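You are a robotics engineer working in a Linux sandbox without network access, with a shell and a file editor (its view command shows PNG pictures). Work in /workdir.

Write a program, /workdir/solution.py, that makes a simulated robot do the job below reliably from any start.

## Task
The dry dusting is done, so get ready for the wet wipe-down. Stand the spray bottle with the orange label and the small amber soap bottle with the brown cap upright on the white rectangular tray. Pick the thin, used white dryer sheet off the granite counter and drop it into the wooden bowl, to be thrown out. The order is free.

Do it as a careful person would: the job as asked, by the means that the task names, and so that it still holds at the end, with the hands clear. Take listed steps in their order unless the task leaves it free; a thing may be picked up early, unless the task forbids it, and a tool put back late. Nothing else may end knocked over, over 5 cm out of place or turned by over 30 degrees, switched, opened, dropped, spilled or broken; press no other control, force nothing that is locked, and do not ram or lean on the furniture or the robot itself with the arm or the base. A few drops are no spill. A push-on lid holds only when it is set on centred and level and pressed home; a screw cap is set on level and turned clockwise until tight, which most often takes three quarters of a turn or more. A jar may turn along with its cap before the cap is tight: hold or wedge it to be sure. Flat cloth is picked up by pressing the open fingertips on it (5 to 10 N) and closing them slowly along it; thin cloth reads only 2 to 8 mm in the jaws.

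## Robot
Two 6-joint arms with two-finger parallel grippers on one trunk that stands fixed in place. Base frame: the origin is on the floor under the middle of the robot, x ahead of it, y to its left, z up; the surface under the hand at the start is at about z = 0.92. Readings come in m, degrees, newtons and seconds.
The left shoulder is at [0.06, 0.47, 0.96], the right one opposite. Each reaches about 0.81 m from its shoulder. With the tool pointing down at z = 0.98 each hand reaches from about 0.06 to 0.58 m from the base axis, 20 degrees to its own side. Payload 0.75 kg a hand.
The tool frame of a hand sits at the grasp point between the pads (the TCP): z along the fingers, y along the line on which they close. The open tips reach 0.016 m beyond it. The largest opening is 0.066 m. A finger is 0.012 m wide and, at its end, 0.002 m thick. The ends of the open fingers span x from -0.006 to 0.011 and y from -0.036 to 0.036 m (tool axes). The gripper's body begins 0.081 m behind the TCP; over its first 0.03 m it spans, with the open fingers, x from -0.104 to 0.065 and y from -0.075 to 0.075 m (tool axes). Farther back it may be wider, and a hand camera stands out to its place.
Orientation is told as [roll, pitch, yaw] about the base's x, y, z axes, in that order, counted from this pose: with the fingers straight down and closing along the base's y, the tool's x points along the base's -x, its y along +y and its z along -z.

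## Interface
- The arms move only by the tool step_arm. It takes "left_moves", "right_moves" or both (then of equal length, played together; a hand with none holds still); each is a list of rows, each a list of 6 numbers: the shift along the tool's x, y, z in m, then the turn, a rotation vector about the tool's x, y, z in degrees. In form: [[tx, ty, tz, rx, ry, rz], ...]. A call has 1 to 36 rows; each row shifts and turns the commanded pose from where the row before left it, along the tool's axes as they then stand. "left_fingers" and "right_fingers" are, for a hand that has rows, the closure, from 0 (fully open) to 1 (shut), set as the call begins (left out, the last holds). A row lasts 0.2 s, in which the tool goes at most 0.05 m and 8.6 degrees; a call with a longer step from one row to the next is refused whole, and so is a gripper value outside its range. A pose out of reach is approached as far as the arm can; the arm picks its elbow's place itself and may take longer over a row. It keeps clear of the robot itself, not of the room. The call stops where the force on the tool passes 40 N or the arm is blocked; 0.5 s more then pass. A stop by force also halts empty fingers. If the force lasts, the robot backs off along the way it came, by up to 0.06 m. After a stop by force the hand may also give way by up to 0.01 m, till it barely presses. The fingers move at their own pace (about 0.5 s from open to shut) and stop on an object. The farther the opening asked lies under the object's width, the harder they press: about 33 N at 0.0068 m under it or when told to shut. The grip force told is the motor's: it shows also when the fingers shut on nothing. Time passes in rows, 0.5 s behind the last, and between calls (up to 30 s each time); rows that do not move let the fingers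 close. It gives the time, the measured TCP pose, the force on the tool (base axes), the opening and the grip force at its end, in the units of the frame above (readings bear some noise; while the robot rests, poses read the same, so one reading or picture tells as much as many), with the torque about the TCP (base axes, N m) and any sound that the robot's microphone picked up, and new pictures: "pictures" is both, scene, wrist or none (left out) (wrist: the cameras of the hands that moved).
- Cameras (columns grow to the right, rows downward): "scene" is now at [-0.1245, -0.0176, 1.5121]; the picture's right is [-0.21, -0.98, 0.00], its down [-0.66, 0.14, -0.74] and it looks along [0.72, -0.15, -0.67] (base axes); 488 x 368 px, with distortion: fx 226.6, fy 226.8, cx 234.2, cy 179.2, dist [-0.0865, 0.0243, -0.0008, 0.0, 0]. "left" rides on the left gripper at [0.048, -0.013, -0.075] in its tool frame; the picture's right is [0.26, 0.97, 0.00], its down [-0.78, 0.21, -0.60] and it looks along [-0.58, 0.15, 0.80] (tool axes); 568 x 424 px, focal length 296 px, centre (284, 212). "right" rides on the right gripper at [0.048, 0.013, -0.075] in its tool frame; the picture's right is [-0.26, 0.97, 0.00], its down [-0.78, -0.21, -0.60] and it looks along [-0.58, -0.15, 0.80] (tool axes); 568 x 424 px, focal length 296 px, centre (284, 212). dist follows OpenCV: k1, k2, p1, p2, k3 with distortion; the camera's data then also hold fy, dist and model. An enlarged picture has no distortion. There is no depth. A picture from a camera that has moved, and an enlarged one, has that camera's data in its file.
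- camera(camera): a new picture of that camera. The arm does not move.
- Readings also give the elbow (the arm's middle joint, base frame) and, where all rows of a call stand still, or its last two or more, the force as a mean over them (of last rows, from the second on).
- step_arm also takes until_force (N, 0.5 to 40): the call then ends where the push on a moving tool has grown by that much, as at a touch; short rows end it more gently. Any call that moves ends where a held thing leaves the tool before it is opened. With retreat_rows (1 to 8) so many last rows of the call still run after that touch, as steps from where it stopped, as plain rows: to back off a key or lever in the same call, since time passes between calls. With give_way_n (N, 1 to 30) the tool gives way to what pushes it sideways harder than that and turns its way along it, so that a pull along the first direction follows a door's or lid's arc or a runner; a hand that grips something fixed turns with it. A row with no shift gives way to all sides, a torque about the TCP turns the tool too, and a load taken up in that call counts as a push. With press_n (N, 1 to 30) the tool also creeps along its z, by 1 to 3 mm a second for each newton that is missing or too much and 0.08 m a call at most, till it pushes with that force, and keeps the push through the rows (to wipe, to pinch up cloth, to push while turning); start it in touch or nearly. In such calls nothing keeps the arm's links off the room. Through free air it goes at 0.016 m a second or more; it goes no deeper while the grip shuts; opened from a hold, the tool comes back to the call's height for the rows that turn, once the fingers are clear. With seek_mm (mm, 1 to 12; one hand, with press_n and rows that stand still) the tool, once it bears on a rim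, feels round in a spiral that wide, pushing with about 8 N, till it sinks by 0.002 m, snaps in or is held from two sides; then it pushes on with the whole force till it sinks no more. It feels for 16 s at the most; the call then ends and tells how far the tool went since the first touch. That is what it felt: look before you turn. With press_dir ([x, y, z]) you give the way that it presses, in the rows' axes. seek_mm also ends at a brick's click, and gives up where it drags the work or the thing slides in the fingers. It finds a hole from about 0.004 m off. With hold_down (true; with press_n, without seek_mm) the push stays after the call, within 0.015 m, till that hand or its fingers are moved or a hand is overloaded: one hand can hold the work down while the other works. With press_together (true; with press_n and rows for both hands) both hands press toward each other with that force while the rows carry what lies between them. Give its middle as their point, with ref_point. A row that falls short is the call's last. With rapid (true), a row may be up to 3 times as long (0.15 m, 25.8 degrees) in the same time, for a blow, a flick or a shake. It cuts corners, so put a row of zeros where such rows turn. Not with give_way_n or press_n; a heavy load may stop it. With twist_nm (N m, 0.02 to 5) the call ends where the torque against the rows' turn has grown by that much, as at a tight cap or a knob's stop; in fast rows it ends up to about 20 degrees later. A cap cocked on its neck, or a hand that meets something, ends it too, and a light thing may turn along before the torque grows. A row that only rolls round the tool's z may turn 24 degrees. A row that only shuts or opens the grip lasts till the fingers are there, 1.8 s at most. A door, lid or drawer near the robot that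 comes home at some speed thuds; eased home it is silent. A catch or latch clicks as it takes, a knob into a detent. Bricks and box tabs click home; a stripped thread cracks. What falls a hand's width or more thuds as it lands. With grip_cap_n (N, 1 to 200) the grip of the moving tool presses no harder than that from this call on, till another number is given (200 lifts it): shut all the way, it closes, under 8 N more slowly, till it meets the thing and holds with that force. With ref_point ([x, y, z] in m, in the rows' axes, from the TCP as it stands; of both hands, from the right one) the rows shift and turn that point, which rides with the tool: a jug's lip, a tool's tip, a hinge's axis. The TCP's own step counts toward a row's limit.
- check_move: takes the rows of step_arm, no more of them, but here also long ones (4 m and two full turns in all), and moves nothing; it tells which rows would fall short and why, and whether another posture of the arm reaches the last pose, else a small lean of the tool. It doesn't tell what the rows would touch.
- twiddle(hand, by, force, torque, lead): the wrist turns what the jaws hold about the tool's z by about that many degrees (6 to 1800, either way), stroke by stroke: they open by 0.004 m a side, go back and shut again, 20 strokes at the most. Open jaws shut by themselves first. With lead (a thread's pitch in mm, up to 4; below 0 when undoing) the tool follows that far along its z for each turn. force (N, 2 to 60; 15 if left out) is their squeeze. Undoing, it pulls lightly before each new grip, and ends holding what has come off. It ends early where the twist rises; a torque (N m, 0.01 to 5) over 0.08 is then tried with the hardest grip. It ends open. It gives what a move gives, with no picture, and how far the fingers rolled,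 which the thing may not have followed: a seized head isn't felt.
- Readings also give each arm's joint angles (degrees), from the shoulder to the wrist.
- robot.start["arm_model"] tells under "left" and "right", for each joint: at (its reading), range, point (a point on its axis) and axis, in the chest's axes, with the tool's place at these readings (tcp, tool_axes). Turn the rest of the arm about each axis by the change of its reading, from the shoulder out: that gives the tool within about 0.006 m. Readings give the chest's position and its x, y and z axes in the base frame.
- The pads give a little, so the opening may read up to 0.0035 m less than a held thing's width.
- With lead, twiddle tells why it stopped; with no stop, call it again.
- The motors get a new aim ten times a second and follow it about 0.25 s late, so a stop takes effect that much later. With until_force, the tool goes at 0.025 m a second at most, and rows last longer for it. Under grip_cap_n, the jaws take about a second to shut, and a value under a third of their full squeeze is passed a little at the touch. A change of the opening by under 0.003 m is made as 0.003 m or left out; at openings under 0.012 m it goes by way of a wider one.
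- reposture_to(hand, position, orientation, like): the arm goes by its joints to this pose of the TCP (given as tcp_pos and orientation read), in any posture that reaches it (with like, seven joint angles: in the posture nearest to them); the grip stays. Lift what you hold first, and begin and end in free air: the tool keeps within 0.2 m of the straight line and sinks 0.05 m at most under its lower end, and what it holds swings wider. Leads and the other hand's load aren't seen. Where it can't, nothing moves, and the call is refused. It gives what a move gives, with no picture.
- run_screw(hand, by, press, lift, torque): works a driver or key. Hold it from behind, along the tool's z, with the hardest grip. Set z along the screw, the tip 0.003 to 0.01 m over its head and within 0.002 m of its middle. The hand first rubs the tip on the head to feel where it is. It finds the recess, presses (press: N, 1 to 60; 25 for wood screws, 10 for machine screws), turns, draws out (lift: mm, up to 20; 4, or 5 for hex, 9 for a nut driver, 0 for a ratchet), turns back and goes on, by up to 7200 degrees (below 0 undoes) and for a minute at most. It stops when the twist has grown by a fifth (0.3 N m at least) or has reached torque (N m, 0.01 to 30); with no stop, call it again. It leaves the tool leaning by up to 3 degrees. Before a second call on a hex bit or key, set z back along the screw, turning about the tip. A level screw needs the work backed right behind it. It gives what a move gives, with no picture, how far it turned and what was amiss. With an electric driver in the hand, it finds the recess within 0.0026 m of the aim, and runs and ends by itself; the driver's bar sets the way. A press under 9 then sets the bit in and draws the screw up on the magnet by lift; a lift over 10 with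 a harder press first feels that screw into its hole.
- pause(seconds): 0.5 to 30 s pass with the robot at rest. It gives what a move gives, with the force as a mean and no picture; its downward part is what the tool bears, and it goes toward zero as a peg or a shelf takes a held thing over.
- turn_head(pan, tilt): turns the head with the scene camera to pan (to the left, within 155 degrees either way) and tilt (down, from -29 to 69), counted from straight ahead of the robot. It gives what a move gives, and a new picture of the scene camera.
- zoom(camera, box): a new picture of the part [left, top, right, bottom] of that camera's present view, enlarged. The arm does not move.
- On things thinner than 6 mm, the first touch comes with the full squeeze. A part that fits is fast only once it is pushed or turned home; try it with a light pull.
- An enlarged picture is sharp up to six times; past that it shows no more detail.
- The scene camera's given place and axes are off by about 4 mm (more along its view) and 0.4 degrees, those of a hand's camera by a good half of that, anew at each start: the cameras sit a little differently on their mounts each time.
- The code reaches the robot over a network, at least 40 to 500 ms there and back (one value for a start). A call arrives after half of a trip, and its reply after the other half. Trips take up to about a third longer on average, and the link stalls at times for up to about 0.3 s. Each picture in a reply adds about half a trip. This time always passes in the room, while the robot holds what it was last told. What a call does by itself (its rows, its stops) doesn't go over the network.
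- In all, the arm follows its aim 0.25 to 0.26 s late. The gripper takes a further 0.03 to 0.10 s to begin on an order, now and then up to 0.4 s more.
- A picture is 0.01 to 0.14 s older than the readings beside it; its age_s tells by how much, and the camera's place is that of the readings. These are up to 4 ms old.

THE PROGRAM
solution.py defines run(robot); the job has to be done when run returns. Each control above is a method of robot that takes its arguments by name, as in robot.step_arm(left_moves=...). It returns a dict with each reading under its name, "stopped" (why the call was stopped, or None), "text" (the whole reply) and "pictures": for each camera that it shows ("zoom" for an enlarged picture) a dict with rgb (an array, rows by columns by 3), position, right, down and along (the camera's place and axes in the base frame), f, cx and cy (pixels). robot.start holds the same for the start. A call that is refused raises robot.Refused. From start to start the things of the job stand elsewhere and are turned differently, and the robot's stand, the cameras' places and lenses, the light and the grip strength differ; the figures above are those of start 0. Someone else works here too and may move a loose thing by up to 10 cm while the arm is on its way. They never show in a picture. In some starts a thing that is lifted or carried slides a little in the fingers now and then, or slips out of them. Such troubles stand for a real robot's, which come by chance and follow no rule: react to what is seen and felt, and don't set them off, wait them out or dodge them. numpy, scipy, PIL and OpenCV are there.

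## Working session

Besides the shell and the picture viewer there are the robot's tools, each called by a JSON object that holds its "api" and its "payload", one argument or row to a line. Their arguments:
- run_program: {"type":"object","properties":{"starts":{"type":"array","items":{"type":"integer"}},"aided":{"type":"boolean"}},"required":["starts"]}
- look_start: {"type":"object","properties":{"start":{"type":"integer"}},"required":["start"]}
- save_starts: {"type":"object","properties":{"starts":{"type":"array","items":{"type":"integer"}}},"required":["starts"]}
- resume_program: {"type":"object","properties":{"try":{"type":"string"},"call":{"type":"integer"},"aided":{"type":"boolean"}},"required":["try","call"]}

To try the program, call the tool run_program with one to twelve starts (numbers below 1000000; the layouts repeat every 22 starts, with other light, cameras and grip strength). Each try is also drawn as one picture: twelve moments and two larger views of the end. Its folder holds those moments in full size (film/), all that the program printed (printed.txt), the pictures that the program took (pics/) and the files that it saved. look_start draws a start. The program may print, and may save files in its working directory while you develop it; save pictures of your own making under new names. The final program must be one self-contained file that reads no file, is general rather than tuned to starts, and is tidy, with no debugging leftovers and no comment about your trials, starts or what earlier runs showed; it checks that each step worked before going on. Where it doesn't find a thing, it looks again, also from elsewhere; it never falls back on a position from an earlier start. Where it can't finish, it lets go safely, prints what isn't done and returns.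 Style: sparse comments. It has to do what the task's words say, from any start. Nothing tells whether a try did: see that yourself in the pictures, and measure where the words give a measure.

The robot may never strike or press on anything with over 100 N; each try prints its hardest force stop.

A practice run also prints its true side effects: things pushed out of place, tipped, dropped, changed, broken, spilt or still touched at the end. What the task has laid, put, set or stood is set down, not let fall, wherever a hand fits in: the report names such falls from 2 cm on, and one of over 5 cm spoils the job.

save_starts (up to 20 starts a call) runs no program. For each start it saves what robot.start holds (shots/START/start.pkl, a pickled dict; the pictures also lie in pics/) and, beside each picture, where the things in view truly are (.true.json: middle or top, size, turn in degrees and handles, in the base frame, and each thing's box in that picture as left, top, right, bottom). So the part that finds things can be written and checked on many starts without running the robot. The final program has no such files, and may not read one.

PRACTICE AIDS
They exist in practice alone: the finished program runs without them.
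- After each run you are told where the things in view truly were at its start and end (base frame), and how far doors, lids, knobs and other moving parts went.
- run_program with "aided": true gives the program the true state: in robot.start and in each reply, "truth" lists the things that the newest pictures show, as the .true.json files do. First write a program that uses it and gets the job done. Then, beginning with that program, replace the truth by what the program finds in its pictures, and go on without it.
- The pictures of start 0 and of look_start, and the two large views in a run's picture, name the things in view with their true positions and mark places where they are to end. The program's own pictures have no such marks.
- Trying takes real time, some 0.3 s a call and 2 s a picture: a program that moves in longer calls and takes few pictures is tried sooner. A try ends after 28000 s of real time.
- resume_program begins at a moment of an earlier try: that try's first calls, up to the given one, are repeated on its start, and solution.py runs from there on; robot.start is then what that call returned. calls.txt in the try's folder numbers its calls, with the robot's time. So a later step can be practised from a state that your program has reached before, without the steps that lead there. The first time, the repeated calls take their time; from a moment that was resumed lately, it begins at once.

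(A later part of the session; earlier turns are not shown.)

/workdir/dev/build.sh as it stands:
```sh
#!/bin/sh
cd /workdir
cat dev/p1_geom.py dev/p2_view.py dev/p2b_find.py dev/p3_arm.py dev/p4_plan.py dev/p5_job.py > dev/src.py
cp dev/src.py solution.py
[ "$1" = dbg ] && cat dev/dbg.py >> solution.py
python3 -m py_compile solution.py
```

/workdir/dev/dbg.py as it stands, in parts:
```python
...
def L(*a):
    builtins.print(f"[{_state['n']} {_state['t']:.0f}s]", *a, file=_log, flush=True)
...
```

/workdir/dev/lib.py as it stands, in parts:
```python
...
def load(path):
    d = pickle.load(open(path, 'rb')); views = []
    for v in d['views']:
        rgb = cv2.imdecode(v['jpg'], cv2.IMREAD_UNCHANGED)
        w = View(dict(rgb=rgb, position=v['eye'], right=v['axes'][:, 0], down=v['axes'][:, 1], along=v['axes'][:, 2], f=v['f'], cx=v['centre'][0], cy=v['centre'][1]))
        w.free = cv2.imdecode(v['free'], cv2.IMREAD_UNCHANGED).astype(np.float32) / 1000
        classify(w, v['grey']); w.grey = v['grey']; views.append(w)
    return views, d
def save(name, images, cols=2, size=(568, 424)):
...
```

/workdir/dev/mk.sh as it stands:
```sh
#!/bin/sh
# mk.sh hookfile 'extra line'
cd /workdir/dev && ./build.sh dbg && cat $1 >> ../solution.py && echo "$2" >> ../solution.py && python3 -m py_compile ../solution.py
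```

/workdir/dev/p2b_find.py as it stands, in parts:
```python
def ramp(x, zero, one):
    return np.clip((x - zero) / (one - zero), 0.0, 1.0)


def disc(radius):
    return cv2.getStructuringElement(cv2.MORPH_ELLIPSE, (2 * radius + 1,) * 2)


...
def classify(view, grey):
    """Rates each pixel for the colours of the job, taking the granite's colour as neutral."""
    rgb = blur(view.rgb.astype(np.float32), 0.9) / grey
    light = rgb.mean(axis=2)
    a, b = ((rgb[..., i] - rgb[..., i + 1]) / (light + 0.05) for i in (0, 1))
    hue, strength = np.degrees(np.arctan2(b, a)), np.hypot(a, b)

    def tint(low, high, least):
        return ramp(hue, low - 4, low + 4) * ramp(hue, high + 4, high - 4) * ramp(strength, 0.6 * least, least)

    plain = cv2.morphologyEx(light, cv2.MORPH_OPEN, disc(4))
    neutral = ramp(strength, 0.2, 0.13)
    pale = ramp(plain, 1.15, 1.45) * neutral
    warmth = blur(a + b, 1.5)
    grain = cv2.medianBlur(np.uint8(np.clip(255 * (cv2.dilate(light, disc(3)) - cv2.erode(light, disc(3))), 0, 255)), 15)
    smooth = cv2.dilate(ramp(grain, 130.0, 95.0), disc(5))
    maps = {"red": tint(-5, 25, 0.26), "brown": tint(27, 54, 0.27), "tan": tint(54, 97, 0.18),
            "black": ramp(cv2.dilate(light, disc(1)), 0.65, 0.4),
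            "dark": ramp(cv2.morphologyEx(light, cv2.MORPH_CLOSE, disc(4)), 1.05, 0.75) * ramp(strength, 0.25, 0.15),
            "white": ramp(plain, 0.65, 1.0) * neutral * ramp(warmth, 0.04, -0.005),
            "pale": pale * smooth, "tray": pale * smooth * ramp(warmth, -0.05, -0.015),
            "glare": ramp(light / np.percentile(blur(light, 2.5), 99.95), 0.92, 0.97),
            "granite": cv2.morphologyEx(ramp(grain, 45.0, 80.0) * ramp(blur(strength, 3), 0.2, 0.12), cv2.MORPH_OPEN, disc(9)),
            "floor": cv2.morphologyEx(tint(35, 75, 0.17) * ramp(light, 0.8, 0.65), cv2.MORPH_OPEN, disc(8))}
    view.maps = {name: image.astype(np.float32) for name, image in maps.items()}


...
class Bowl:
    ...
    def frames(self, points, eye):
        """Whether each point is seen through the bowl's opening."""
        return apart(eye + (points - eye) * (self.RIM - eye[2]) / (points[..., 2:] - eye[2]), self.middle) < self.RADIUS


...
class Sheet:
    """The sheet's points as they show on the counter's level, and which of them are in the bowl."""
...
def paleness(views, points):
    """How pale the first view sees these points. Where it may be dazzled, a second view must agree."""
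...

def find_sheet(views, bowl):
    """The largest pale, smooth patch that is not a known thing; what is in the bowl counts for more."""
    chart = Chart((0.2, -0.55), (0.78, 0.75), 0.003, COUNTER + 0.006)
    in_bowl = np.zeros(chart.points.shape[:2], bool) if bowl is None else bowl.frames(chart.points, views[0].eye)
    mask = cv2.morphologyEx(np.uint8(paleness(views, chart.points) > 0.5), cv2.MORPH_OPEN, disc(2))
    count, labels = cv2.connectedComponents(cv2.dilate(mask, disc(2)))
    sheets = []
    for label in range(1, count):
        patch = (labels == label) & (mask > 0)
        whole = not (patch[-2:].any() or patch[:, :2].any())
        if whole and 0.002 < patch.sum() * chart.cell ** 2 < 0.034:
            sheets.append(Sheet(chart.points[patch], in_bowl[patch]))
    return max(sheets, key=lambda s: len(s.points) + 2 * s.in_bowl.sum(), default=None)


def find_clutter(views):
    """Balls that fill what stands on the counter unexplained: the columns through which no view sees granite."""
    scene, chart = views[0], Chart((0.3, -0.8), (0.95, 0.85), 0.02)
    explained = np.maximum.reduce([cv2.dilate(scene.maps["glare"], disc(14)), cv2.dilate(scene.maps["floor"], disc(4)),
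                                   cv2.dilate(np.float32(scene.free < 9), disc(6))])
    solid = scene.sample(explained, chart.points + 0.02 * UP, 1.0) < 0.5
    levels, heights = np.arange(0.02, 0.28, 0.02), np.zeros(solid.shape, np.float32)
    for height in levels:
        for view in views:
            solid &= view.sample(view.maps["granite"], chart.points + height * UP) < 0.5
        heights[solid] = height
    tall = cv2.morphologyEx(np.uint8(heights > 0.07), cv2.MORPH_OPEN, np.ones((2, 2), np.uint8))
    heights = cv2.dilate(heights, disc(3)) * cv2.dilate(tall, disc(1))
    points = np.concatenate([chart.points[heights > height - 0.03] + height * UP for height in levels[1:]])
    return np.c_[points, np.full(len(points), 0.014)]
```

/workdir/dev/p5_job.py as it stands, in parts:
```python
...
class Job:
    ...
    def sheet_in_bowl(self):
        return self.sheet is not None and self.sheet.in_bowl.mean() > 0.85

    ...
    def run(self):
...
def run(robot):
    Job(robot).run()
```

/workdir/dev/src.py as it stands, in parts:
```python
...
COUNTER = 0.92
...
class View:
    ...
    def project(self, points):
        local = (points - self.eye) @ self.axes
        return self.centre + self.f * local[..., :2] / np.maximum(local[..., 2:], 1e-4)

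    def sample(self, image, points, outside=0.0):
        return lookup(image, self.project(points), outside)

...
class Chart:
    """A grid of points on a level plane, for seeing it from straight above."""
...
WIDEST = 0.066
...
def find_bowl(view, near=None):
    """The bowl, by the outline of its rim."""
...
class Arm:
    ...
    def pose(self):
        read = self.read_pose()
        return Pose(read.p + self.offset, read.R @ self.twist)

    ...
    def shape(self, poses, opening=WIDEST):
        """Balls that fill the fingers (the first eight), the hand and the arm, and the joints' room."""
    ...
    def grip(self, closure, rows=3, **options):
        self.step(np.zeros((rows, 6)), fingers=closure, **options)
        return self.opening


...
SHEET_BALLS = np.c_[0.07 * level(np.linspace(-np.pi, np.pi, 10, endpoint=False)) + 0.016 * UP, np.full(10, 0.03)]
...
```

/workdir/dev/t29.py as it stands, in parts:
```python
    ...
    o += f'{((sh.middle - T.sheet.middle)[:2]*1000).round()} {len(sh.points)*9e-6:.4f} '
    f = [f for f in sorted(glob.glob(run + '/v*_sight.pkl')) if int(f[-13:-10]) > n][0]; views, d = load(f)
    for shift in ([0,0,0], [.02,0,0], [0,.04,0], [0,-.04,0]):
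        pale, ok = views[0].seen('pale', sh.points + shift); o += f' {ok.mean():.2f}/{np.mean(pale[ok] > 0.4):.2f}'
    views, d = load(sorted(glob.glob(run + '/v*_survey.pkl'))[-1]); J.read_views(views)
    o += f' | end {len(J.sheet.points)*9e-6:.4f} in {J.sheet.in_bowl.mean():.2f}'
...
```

View /workdir/pics/a.png

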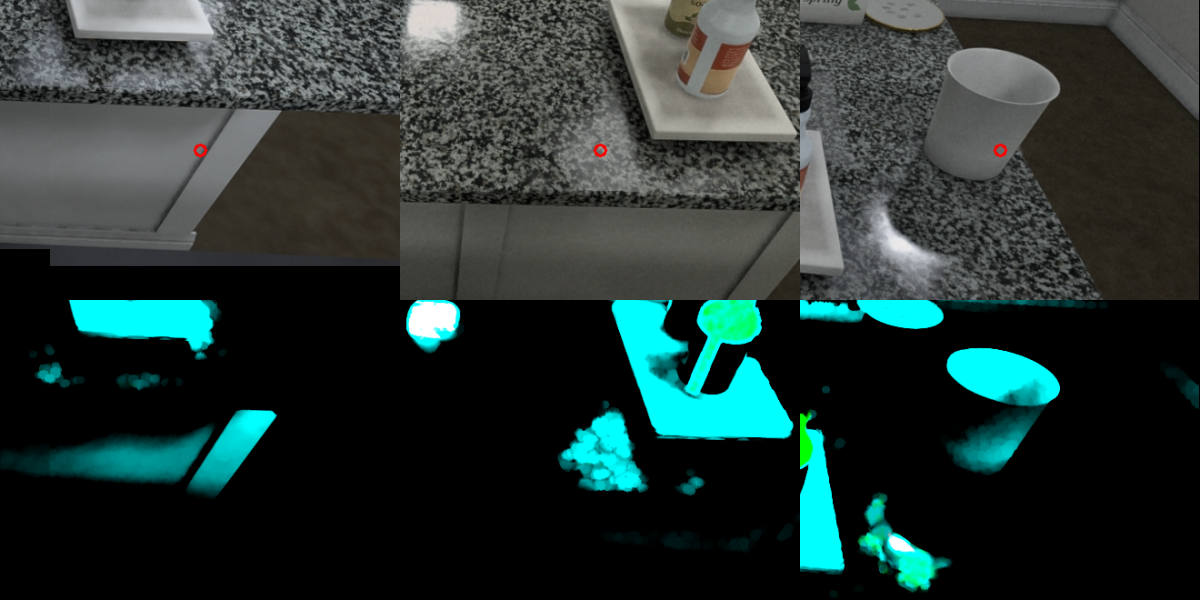

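```bash
cd /workdir/dev && export OMP_NUM_THREADS=1 && python3 - <<'EOF'
s = open('p2b_find.py').read()
a, b = s.index("def find_sheet("), s.index("def find_clutter(")
s = s[:a] + '''def find_sheet(views, bowl):
    """The best pale, smooth patch that is not a known thing. Outside the bowl the sheet is bluish."""
    chart = Chart((0.2, -0.55), (0.78, 0.75), 0.003, COUNTER + 0.006)
    in_bowl = np.zeros(chart.points.shape[:2], bool) if bowl is None else bowl.frames(chart.points, views[0].eye)
    mask = cv2.morphologyEx(np.uint8(paleness(views, chart.points) > 0.5), cv2.MORPH_OPEN, disc(2))
    worth = np.where(in_bowl, 2.0, views[0].sample(views[0].maps["pale"] - 0.85 * views[0].maps["tray"], chart.points))
    count, labels = cv2.connectedComponents(cv2.dilate(mask, disc(2)))
    patches = [(labels == label) & (mask > 0) for label in range(1, count)]
    patches = [patch for patch in patches if not (patch[-2:].any() or patch[:, :2].any())
               and worth[patch].sum() * chart.cell ** 2 > 0.002 and patch.sum() * chart.cell ** 2 < 0.034]
    best = max(patches, key=lambda patch: worth[patch].sum(), default=None)
    return None if best is None else Sheet(chart.points[best], in_bowl[best])


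''' + s[b:]
open('p2b_find.py', 'w').write(s)
s = open('t29.py').read()
a, b = s.index("    f = [f for f in sorted(glob.glob(run + '/v*_sight"), s.index("    views, d = load(sorted(glob.glob(run + '/v*_survey.pkl'))[-1])")
s = s[:a] + "    o += f\"blue {views[0].sample(views[0].maps['pale'] - 0.85 * views[0].maps['tray'], sh.points).mean():.2f}\"\n" + s[b:]
open('t29.py', 'w').write(s)
EOF
./build.sh dbg; timeout 570 python3 t29.py
```

```text
23 [1. 0.] 0.0152 blue 0.96 | end 0.0129 in 1.00 other None
24 [ 5. -2.] 0.0175 blue 0.16 | end 0.0112 in 1.00 other None
25 [3. 2.] 0.0179 blue 0.99 | end 0.0119 in 1.00 other None
26 [ 4. -3.] 0.0175 blue 0.98 | end 0.0175 in 0.00 other (array([0.42, 0.14, 0.92]), 0.0175)
27 [4. 1.] 0.0176 blue 0.97 | end 0.0123 in 1.00 other None
28 [7. 1.] 0.0184 blue 0.86 | end 0.0114 in 1.00 other None
29 [3. 1.] 0.0177 blue 0.98 | end 0.0102 in 1.00 other None
30 [ 5. -1.] 0.0174 blue 0.98 | end 0.0110 in 1.00 other None
31 [ 5. -5.] 0.0178 blue 0.94 | end 0.0126 in 1.00 other None
32 [5. 0.] 0.0178 blue 0.99 | end 0.0099 in 1.00 other None
33 [5. 2.] 0.0175 blue 0.97 | end 0.0088 in 1.00 other None
34 [ 5. -2.] 0.0177 blue 0.98 | end 0.0109 in 1.00 other None
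35 [ 6. -0.] 0.0175 blue 0.99 | end 0.0087 in 1.00 other None
36 [ 6. -1.] 0.0177 blue 0.94 | end 0.0092 in 1.00 other None
37 [-0.  3.] 0.0169 blue 0.98 | end 0.0116 in 1.00 other None
38 [ 5. -1.] 0.0182 blue 0.89 | end 0.0107 in 1.00 other None
39 [ 4. -1.] 0.0176 blue 0.84 | end 0.0109 in 1.00 other None
40 [3. 2.] 0.0178 blue 0.69 | end 0.0122 in 1.00 other None
41 [3. 3.] 0.0180 blue 0.98 | end 0.0102 in 1.00 other None
42 [4. 3.] 0.0180 blue 0.98 | end 0.0110 in 1.00 other None
43 [ 5. -0.] 0.0178 blue 0.27 | end 0.0135 in 1.00 other None
```

```bash
cd /workdir/dev && export OMP_NUM_THREADS=1 && python3 - <<'EOF'
s = open('p2b_find.py').read()
s = s.replace('''views[0].sample(views[0].maps["pale"] - 0.85 * views[0].maps["tray"], chart.points))''', '''views[0].sample(views[0].maps["bright"], chart.points))''')
s = s.replace('''    """The best pale, smooth patch that is not a known thing. Outside the bowl the sheet is bluish."""''', '''    """The pale, smooth patch that is no known thing and is brightest and largest, or lies in the bowl."""''')
s = s.replace('''            "pale": pale * smooth, "tray"''', '''            "bright": ramp(plain, 1.35, 1.65), "pale": pale * smooth, "tray"''')
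open('p2b_find.py', 'w').write(s)
s = open('t29.py').read().replace("views[0].maps['pale'] - 0.85 * views[0].maps['tray']", "views[0].maps['bright']"); open('t29.py', 'w').write(s)
EOF
./build.sh dbg; timeout 570 python3 t29.py | awk '{ $2=""; $3=""; print }' | sed -E 's/ +/ /g; s/blue //; s/\| end //' | paste - -
```

```text
23 0.0152 0.96 0.0129 in 1.00 other None	24 -2.] 0.0175 0.98 0.0112 in 1.00 other None
25 0.0179 0.97 0.0119 in 1.00 other None	26 -3.] 0.0175 0.97 0.0175 in 0.00 other (array([0.42, 0.14, 0.92]), 0.0175)
27 0.0176 0.97 0.0123 in 1.00 other None	28 0.0184 0.98 0.0114 in 1.00 other None
29 0.0177 0.97 0.0102 in 1.00 other None	30 -1.] 0.0174 0.96 0.0110 in 1.00 other None
31 -5.] 0.0178 0.98 0.0126 in 1.00 other (array([ 0.34, -0.21, 0.92]), 0.0068)	32 0.0178 0.95 0.0099 in 1.00 other None
33 0.0175 0.96 0.0088 in 1.00 other None	34 -2.] 0.0177 0.96 0.0109 in 1.00 other None
35 -0.] 0.0175 0.97 0.0087 in 1.00 other None	36 -1.] 0.0177 0.98 0.0092 in 1.00 other None
37 0.0169 0.98 0.0116 in 1.00 other None	38 -1.] 0.0182 0.98 0.0107 in 1.00 other None
39 -1.] 0.0176 0.99 0.0109 in 1.00 other None	40 0.0178 0.98 0.0122 in 1.00 other None
41 0.0180 0.96 0.0102 in 1.00 other None	42 0.0180 0.96 0.0110 in 1.00 other None
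43 -0.] 0.0178 0.97 0.0135 in 1.00 other None	
```

```bash
cd /workdir/dev && cat > sheetdrop.py <<'EOF'

# ---- practice: let the sheet fall once on its way
_route = route
_dropped = []
def route(arm, start, goal, space, load=None, opening=WIDEST, tries=900):
    path = _route(arm, start, goal, space, load, opening, tries)
    if load is SHEET_BALLS and not _dropped:
        _dropped.append(1)
        dice = np.random.default_rng(int(arm.link.robot.start['pictures']['scene']['rgb'].sum()))
        left = np.linalg.norm(path.p - path.p[-1], axis=1); want = dice.uniform(0.06, 0.15); L('drop at', want)
        arm.run(path[:max(2, int(np.argmax(left < want)))], 0.1)
        arm.grip(0.3, rows=6); arm.grip(1.0, rows=4)
        return _route(arm, arm.pose(), goal, space, load, opening)
    return path
Job.choose_transfer = lambda self: None
Job.undone = lambda self: [] if self.sheet_in_bowl() else ['sheet']
EOF
./mk.sh sheetdrop.py ""
```

```text
(no output)
```

{"api": "run_program", "payload": {
  "starts": [44,45,47,48],
  "aided": true
}}

```text
start 44: the program ran to its end; ended at 98 s after 65 calls; force stops 0; side effects: none; picture: runs/011_start44/film.png
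truly, at the start (base frame, m): surface spray bottle middle [0.39, -0.22, 1.011], turned 180.0 degrees; decor riser top [0.47, -0.35, 0.959], turned 0.0 degrees; soap bottle middle [0.553, -0.05, 0.99], turned 75.0 degrees; used dryer sheet middle [0.421, -0.054, 0.925], its own corners [[0.389, -0.168, 0.933], [0.48, -0.151, 0.92], [0.442, 0.027, 0.955], [0.461, 0.018, 0.932]], 62% lying open; wooden bowl middle [0.42, 0.177, 0.946], turned 12.0 degrees; surface spray head middle [0.396, -0.22, 1.039], turned 180.0 degrees; surface spray nozzle middle [0.431, -0.22, 1.131], turned to -0.0 degrees (shut -90.0, open 0.0); flip lid middle [0.553, -0.05, 1.067], turned to -0.0 degrees (shut 0.0, open 150.0); cap middle [0.553, -0.05, 1.055], turned 75.0 degrees; decor riser middle [0.47, -0.35, 0.94], turned 0.0 degrees; window spray trigger middle [0.611, 0.215, 1.137], turned to -0.0 degrees (shut 0.0, open 17.0); window spray head middle [0.64, 0.217, 1.061], turned 4.0 degrees
truly, at the end (base frame, m): surface spray bottle middle [0.39, -0.22, 1.011], turned 180.0 degrees; decor riser top [0.47, -0.35, 0.959], turned 0.0 degrees; soap bottle middle [0.553, -0.05, 0.99], turned 75.0 degrees; used dryer sheet middle [0.428, 0.186, 0.943], its own corners [[0.497, 0.198, 0.958], [0.491, 0.224, 0.971], [0.409, 0.208, 0.981], [0.407, 0.201, 0.961]], 23% lying open; wooden bowl middle [0.42, 0.177, 0.946], turned 12.0 degrees; surface spray head middle [0.396, -0.22, 1.039], turned 180.0 degrees; surface spray nozzle middle [0.431, -0.22, 1.131], turned to -0.0 degrees (shut -90.0, open 0.0); surface spray trigger middle [0.418, -0.22, 1.103], turned to -0.0 degrees (shut 0.0, open 17.0); decor riser middle [0.47, -0.35, 0.94], turned 0.0 degrees; window spray nozzle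 middle [0.596, 0.214, 1.166], turned to -0.0 degrees (shut -90.0, open 0.0); window spray trigger middle [0.611, 0.215, 1.137], turned to -0.0 degrees (shut 0.0, open 17.0)
truly, parts that move: surface spray nozzle turns from -90 (shut) to 0 (open) degrees: -0 at the start, -0 to -0 on the way, -0 at the end; flip lid turns from 0 (shut) to 150 (open) degrees: -0 at the start, -0 to -0 on the way, -0 at the end; window spray trigger turns from 0 (shut) to 17 (open) degrees: -0 at the start, -0 to -0 on the way, -0 at the end; window spray nozzle turns from -90 (shut) to 0 (open) degrees: -0 at the start, -0 to -0 on the way, -0 at the end; surface spray trigger turns from 0 (shut) to 17 (open) degrees: -0 at the start, -0 to -0 on the way, -0 at the end; degreaser spray trigger turns from 0 (shut) to 17 (open) degrees: -0 at the start, -0 to -0 on the way, -0 at the end
the left hand takes the dryer sheet
the dryer sheet is not in the fingers
the left hand takes the dryer sheet
done: both bottles stand on the tray and the dryer sheet is in the bowl

start 45: the program ran to its end; ended at 461 s after 248 calls; force stops 0; side effects: egg bowl was pushed out of place; picture: runs/011_start45/film.png
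truly, at the start (base frame, m): surface spray bottle middle [0.34, 0.03, 1.011], turned 180.0 degrees; decor riser top [0.42, -0.1, 0.959], turned 0.0 degrees; soap bottle middle [0.418, 0.035, 0.99], turned -12.0 degrees; used dryer sheet middle [0.371, 0.196, 0.925], its own corners [[0.339, 0.082, 0.933], [0.43, 0.099, 0.92], [0.392, 0.277, 0.955], [0.411, 0.268, 0.932]], 62% lying open; wooden bowl middle [0.366, 0.463, 0.946], turned -112.0 degrees; surface spray head middle [0.346, 0.03, 1.039], turned 180.0 degrees; flip lid middle [0.418, 0.035, 1.067], turned to -0.0 degrees (shut 0.0, open 150.0); countertop bin middle [0.565, -0.405, 0.995], turned 0.0 degrees; window spray trigger middle [0.561, 0.465, 1.137], turned to -0.0 degrees (shut 0.0, open 17.0); window spray head middle [0.59, 0.467, 1.061], turned 4.0 degrees; decor riser middle [0.42, -0.1, 0.94], turned 0.0 degrees; window spray bottle middle [0.598, 0.468, 1.032], turned 4.0 degrees
truly, at the end (base frame, m): surface spray bottle middle [0.34, 0.03, 1.011], turned 180.0 degrees; decor riser top [0.42, -0.1, 0.959], turned 0.0 degrees; soap bottle middle [0.418, 0.035, 0.99], turned -12.0 degrees; used dryer sheet middle [0.331, 0.674, 0.951], its own corners [[0.359, 0.655, 0.928], [0.366, 0.712, 0.923], [0.318, 0.717, 0.927], [0.336, 0.708, 0.936]], 15% lying open; wooden bowl middle [0.282, 0.736, 0.946], turned -66.0 degrees; window spray nozzle middle [0.546, 0.464, 1.166], turned to -0.0 degrees (shut -90.0, open 0.0); window spray trigger middle [0.561, 0.465, 1.137], turned to -0.0 degrees (shut 0.0, open 17.0); window spray head middle [0.59, 0.467, 1.061], turned 4.0 degrees; countertop bin middle [0.565, -0.405, 0.995], turned 0.0 degrees; degreaser spray nozzle middle [0.666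, 0.425, 1.166], turned to -90.0 degrees (shut -90.0, open 0.0); window spray bottle middle [0.598, 0.468, 1.032], turned 4.0 degrees; degreaser spray trigger middle [0.669, 0.437, 1.139], turned to -0.0 degrees (shut 0.0, open 17.0); degreaser spray head middle [0.674, 0.458, 1.058], turned 76.0 degrees; surface spray head middle [0.346, 0.03, 1.039], turned 180.0 degrees; surface spray nozzle middle [0.381, 0.03, 1.131], turned to -0.0 degrees (shut -90.0, open 0.0)
truly, parts that move: flip lid turns from 0 (shut) to 150 (open) degrees: -0 at the start, -0 to -0 on the way, -0 at the end; window spray trigger turns from 0 (shut) to 17 (open) degrees: -0 at the start, -0 to -0 on the way, -0 at the end; window spray nozzle turns from -90 (shut) to 0 (open) degrees: -0 at the start, -0 to -0 on the way, -0 at the end; degreaser spray trigger turns from 0 (shut) to 17 (open) degrees: -0 at the start, -0 to -0 on the way, -0 at the end; degreaser spray nozzle turns from -90 (shut) to 0 (open) degrees: -90 at the start, -90 to -90 on the way, -90 at the end; surface spray nozzle turns from -90 (shut) to 0 (open) degrees: -0 at the start, -0 to -0 on the way, -0 at the end; surface spray trigger turns from 0 (shut) to 17 (open) degrees: -0 at the start, -0 to -0 on the way, -0 at the end; refill spray trigger turns from 0 (shut) to 17 (open) degrees: -0 at the start, -0 to -0 on the way, -0 at the end
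the left hand takes the dryer sheet
the dryer sheet is not in the fingers
the left hand takes the dryer sheet
the left hand takes the dryer sheet
the left hand takes the dryer sheet
the left hand takes the dryer sheet
not done: sheet

start 47: the program ran to its end; ended at 89 s after 62 calls; force stops 0; side effects: none; picture: runs/011_start47/film.png
truly, at the start (base frame, m): surface spray bottle middle [0.34, 0.08, 1.011], turned 180.0 degrees; decor riser top [0.42, -0.05, 0.959], turned 0.0 degrees; soap bottle middle [0.483, 0.194, 0.99], turned 31.0 degrees; used dryer sheet middle [0.371, 0.246, 0.925], its own corners [[0.339, 0.132, 0.933], [0.43, 0.149, 0.92], [0.392, 0.327, 0.955], [0.411, 0.318, 0.932]], 62% lying open; wooden bowl middle [0.305, 0.476, 0.946], turned 86.0 degrees; surface spray head middle [0.346, 0.08, 1.039], turned 180.0 degrees; flip lid middle [0.483, 0.194, 1.067], turned to -0.0 degrees (shut 0.0, open 150.0); cap middle [0.483, 0.194, 1.055], turned 31.0 degrees; countertop bin middle [0.565, -0.355, 0.995], turned 0.0 degrees; window spray head middle [0.59, 0.517, 1.061], turned 4.0 degrees; window spray bottle middle [0.598, 0.518, 1.032], turned 4.0 degrees; decor riser middle [0.42, -0.05, 0.94], turned 0.0 degrees; microfibre rag middle [0.664, 0.267, 0.927], its own corners [[0.737, 0.299, 0.933], [0.722, 0.324, 0.928], [0.729, 0.324, 0.923], [0.728, 0.311, 0.935]], 26% lying open; box flap middle [0.706, 0.428, 1.056], turned to -0.0 degrees (shut 0.0, open 170.0); cleaning caddy middle [0.671, 0.457, 1.002], turned -6.0 degrees
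truly, at the end (base frame, m): surface spray bottle middle [0.34, 0.08, 1.011], turned 180.0 degrees; decor riser top [0.42, -0.05, 0.959], turned 0.0 degrees; soap bottle middle [0.483, 0.194, 0.99], turned 31.0 degrees; used dryer sheet middle [0.265, 0.459, 0.959], its own corners [[0.348, 0.446, 0.927], [0.304, 0.488, 0.94], [0.238, 0.501, 1.0], [0.24, 0.506, 0.98]], 33% lying open; wooden bowl middle [0.305, 0.476, 0.946], turned 86.0 degrees; window spray nozzle middle [0.546, 0.514, 1.166], turned to -0.0 degrees (shut -90.0, open 0.0); window spray trigger middle [0.561, 0.515, 1.137], turned to -0.0 degrees (shut 0.0, open 17.0); window spray head middle [0.59, 0.517, 1.061], turned 4.0 degrees; flip lid middle [0.483, 0.194, 1.067], turned to -0.0 degrees (shut 0.0, open 150.0); cap middle [0.483, 0.194, 1.055], turned 31.0 degrees; surface spray head middle [0.346, 0.08, 1.039], turned 180.0 degrees; countertop bin middle [0.565, -0.355, 0.995], turned 0.0 degrees; degreaser spray nozzle middle [0.666, 0.475, 1.166], turned to -90.0 degrees (shut -90.0, open 0.0); window spray bottle middle [0.598, 0.518, 1.032], turned 4.0 degrees; degreaser spray trigger middle [0.669, 0.487, 1.139], turned to -0.0 degrees (shut 0.0, open 17.0); degreaser spray head middle [0.674, 0.508, 1.058], turned 76.0 degrees
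truly, parts that move: flip lid turns from 0 (shut) to 150 (open) degrees: -0 at the start, -0 to -0 on the way, -0 at the end; box flap turns from 0 (shut) to 170 (open) degrees: -0 at the start, -0 to -0 on the way, -0 at the end; window spray trigger turns from 0 (shut) to 17 (open) degrees: -0 at the start, -0 to -0 on the way, -0 at the end; degreaser spray trigger turns from 0 (shut) to 17 (open) degrees: -0 at the start, -0 to -0 on the way, -0 at the end; window spray nozzle turns from -90 (shut) to 0 (open) degrees: -0 at the start, -0 to -0 on the way, -0 at the end; degreaser spray nozzle turns from -90 (shut) to 0 (open) degrees: -90 at the start, -90 to -90 on the way, -90 at the end; surface spray nozzle turns from -90 (shut) to 0 (open) degrees: -0 at the start, -0 to -0 on the way, -0 at the end
the left hand takes the dryer sheet
the dryer sheet is not in the fingers
the left hand takes the dryer sheet
done: both bottles stand on the tray and the dryer sheet is in the bowl

start 48: the program ran to its end; ended at 103 s after 62 calls; force stops 0; side effects: none; picture: runs/011_start48/film.png
truly, at the start (base frame, m): surface spray bottle middle [0.39, -0.02, 1.011], turned 180.0 degrees; decor riser top [0.47, -0.15, 0.959], turned 0.0 degrees; soap bottle middle [0.608, 0.024, 0.99], turned 55.0 degrees; used dryer sheet middle [0.421, 0.146, 0.925], its own corners [[0.389, 0.032, 0.933], [0.48, 0.049, 0.92], [0.442, 0.227, 0.955], [0.461, 0.218, 0.932]], 62% lying open; wooden bowl middle [0.416, 0.484, 0.946], turned 25.0 degrees; surface spray head middle [0.396, -0.02, 1.039], turned 180.0 degrees; countertop bin middle [0.615, -0.455, 0.995], turned 0.0 degrees; flip lid middle [0.608, 0.024, 1.067], turned to -0.0 degrees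 (shut 0.0, open 150.0); cap middle [0.608, 0.024, 1.055], turned 55.0 degrees; decor riser middle [0.47, -0.15, 0.94], turned 0.0 degrees
truly, at the end (base frame, m): surface spray bottle middle [0.39, -0.02, 1.011], turned 180.0 degrees; decor riser top [0.47, -0.15, 0.959], turned 0.0 degrees; soap bottle middle [0.608, 0.024, 0.99], turned 55.0 degrees; used dryer sheet middle [0.421, 0.482, 0.939], its own corners [[0.372, 0.442, 0.971], [0.441, 0.402, 0.962], [0.444, 0.515, 0.974], [0.462, 0.508, 0.962]], 39% lying open; wooden bowl middle [0.416, 0.484, 0.946], turned 25.0 degrees; window spray trigger middle [0.611, 0.415, 1.137], turned to -0.0 degrees (shut 0.0, open 17.0); window spray head middle [0.64, 0.417, 1.061], turned 4.0 degrees
truly, parts that move: flip lid turns from 0 (shut) to 150 (open) degrees: -0 at the start, -0 to -0 on the way, -0 at the end; window spray trigger turns from 0 (shut) to 17 (open) degrees: -0 at the start, -0 to -0 on the way, -0 at the end; window spray nozzle turns from -90 (shut) to 0 (open) degrees: -0 at the start, -0 to -0 on the way, -0 at the end; surface spray nozzle turns from -90 (shut) to 0 (open) degrees: -0 at the start, -0 to -0 on the way, -0 at the end; box flap turns from 0 (shut) to 170 (open) degrees: -0 at the start, -0 to -0 on the way, -0 at the end; degreaser spray trigger turns from 0 (shut) to 17 (open) degrees: -0 at the start, -0 to -0 on the way, -0 at the end; refill spray trigger turns from 0 (shut) to 17 (open) degrees: -0 at the start, -0 to -0 on the way, -0 at the end
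the left hand takes the dryer sheet
the dryer sheet is not in the fingers
the left hand takes the dryer sheet
done: both bottles stand on the tray and the dryer sheet is in the bowl
```

```bash
cd /workdir/dev && export OMP_NUM_THREADS=1 && grep -E "PINCH|LOOK|>>|cap_n': 200" ../runs/011_start45/log.txt | sed -E 's/tray Tray.*bowl Bowl/bowl/' | cut -c1-170 | head -14; cat > t31.py <<'EOF'
from lib import *
ims = []
for run, ks in (('011_start45', (1, 2, 3, 4)), ('011_start47', (1, 2)), ('011_start44', (1, 2))):
    fs = sorted(glob.glob(f'/workdir/runs/{run}/v*_survey.pkl'))
    for k in ks:
        views, d = load(fs[k]); v = views[0]; b = find_bowl(v)
        c = v.project(b.middle - [0, 0.05, 0]).astype(int); w = 220
        ims.append(v.rgb[max(c[1]-int(w*.75),0):c[1]+int(w*.75), max(c[0]-w,0):c[0]+w])
save('a', ims, cols=4, size=(400, 300))
EOF
python3 t31.py
```

```text
[25 38s] LOOK {'thorough': False} bowl(middle=array([0.367, 0.464, 0.972]), score=1.0) sheet (array([0.3749, 0.1954, 0.92  ]), 0.017604, 0.0) clutter 2922 
[25 38s] PINCH ('left', -0.28, array([0.3749, 0.1954, 0.937 ]), 'z', array([ 0.03, -0.01, -1.  ]), 'y', array([0.19, 0.98, 0.  ]))
[25 38s] >> the left hand takes the dryer sheet
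[32 63s]   step left 2 {'grip_cap_n': 200, 'left_fingers': 1.0} [0.3803, 0.1977, 0.9375] F [-2.0, 2.7, 9.1] w 0.0021 22.2  
[40 77s] >> the dryer sheet is not in the fingers
[64 113s] LOOK {'thorough': False} bowl(middle=array([0.366, 0.465, 0.972]), score=0.824999988079071) sheet (array([0.3795, 0.3818, 0.92  ]), 0.015417, 0.38) clutter 2713
[64 113s] PINCH ('left', 1.25, array([0.3795, 0.3818, 0.937 ]), 'z', array([ 0.03,  0.  , -1.  ]), 'y', array([-0.08,  1.  ,  0.  ]))
[64 113s] >> the left hand takes the dryer sheet
[71 136s]   step left 2 {'grip_cap_n': 200, 'left_fingers': 1.0} [0.3847, 0.3868, 0.9424] F [-2.6, 2.7, 13.6] w 0.0244 21.7  
[105 190s] LOOK {'thorough': False} bowl(middle=array([0.373, 0.539, 0.972]), score=0.824999988079071) sheet (array([0.3355, 0.4692, 0.92  ]), 0.00918, 0.25) clutter 2682
[105 190s] PINCH ('left', 1.18, array([0.3235, 0.4692, 0.937 ]), 'z', array([ 0.03, -0.02, -1.  ]), 'y', array([0.64, 0.76, 0.  ]))
[105 190s] >> the left hand takes the dryer sheet
[112 212s]   step left 2 {'grip_cap_n': 200, 'left_fingers': 1.0} [0.327, 0.4725, 0.9422] F [8.6, 2.6, 13.1] w 0.0244 21.9  
[146 269s] LOOK {'thorough': False} bowl(middle=array([0.363, 0.615, 0.972]), score=0.800000011920929) sheet (array([0.4053, 0.5446, 0.92  ]), 0.0064800000000000005, 0.31
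```

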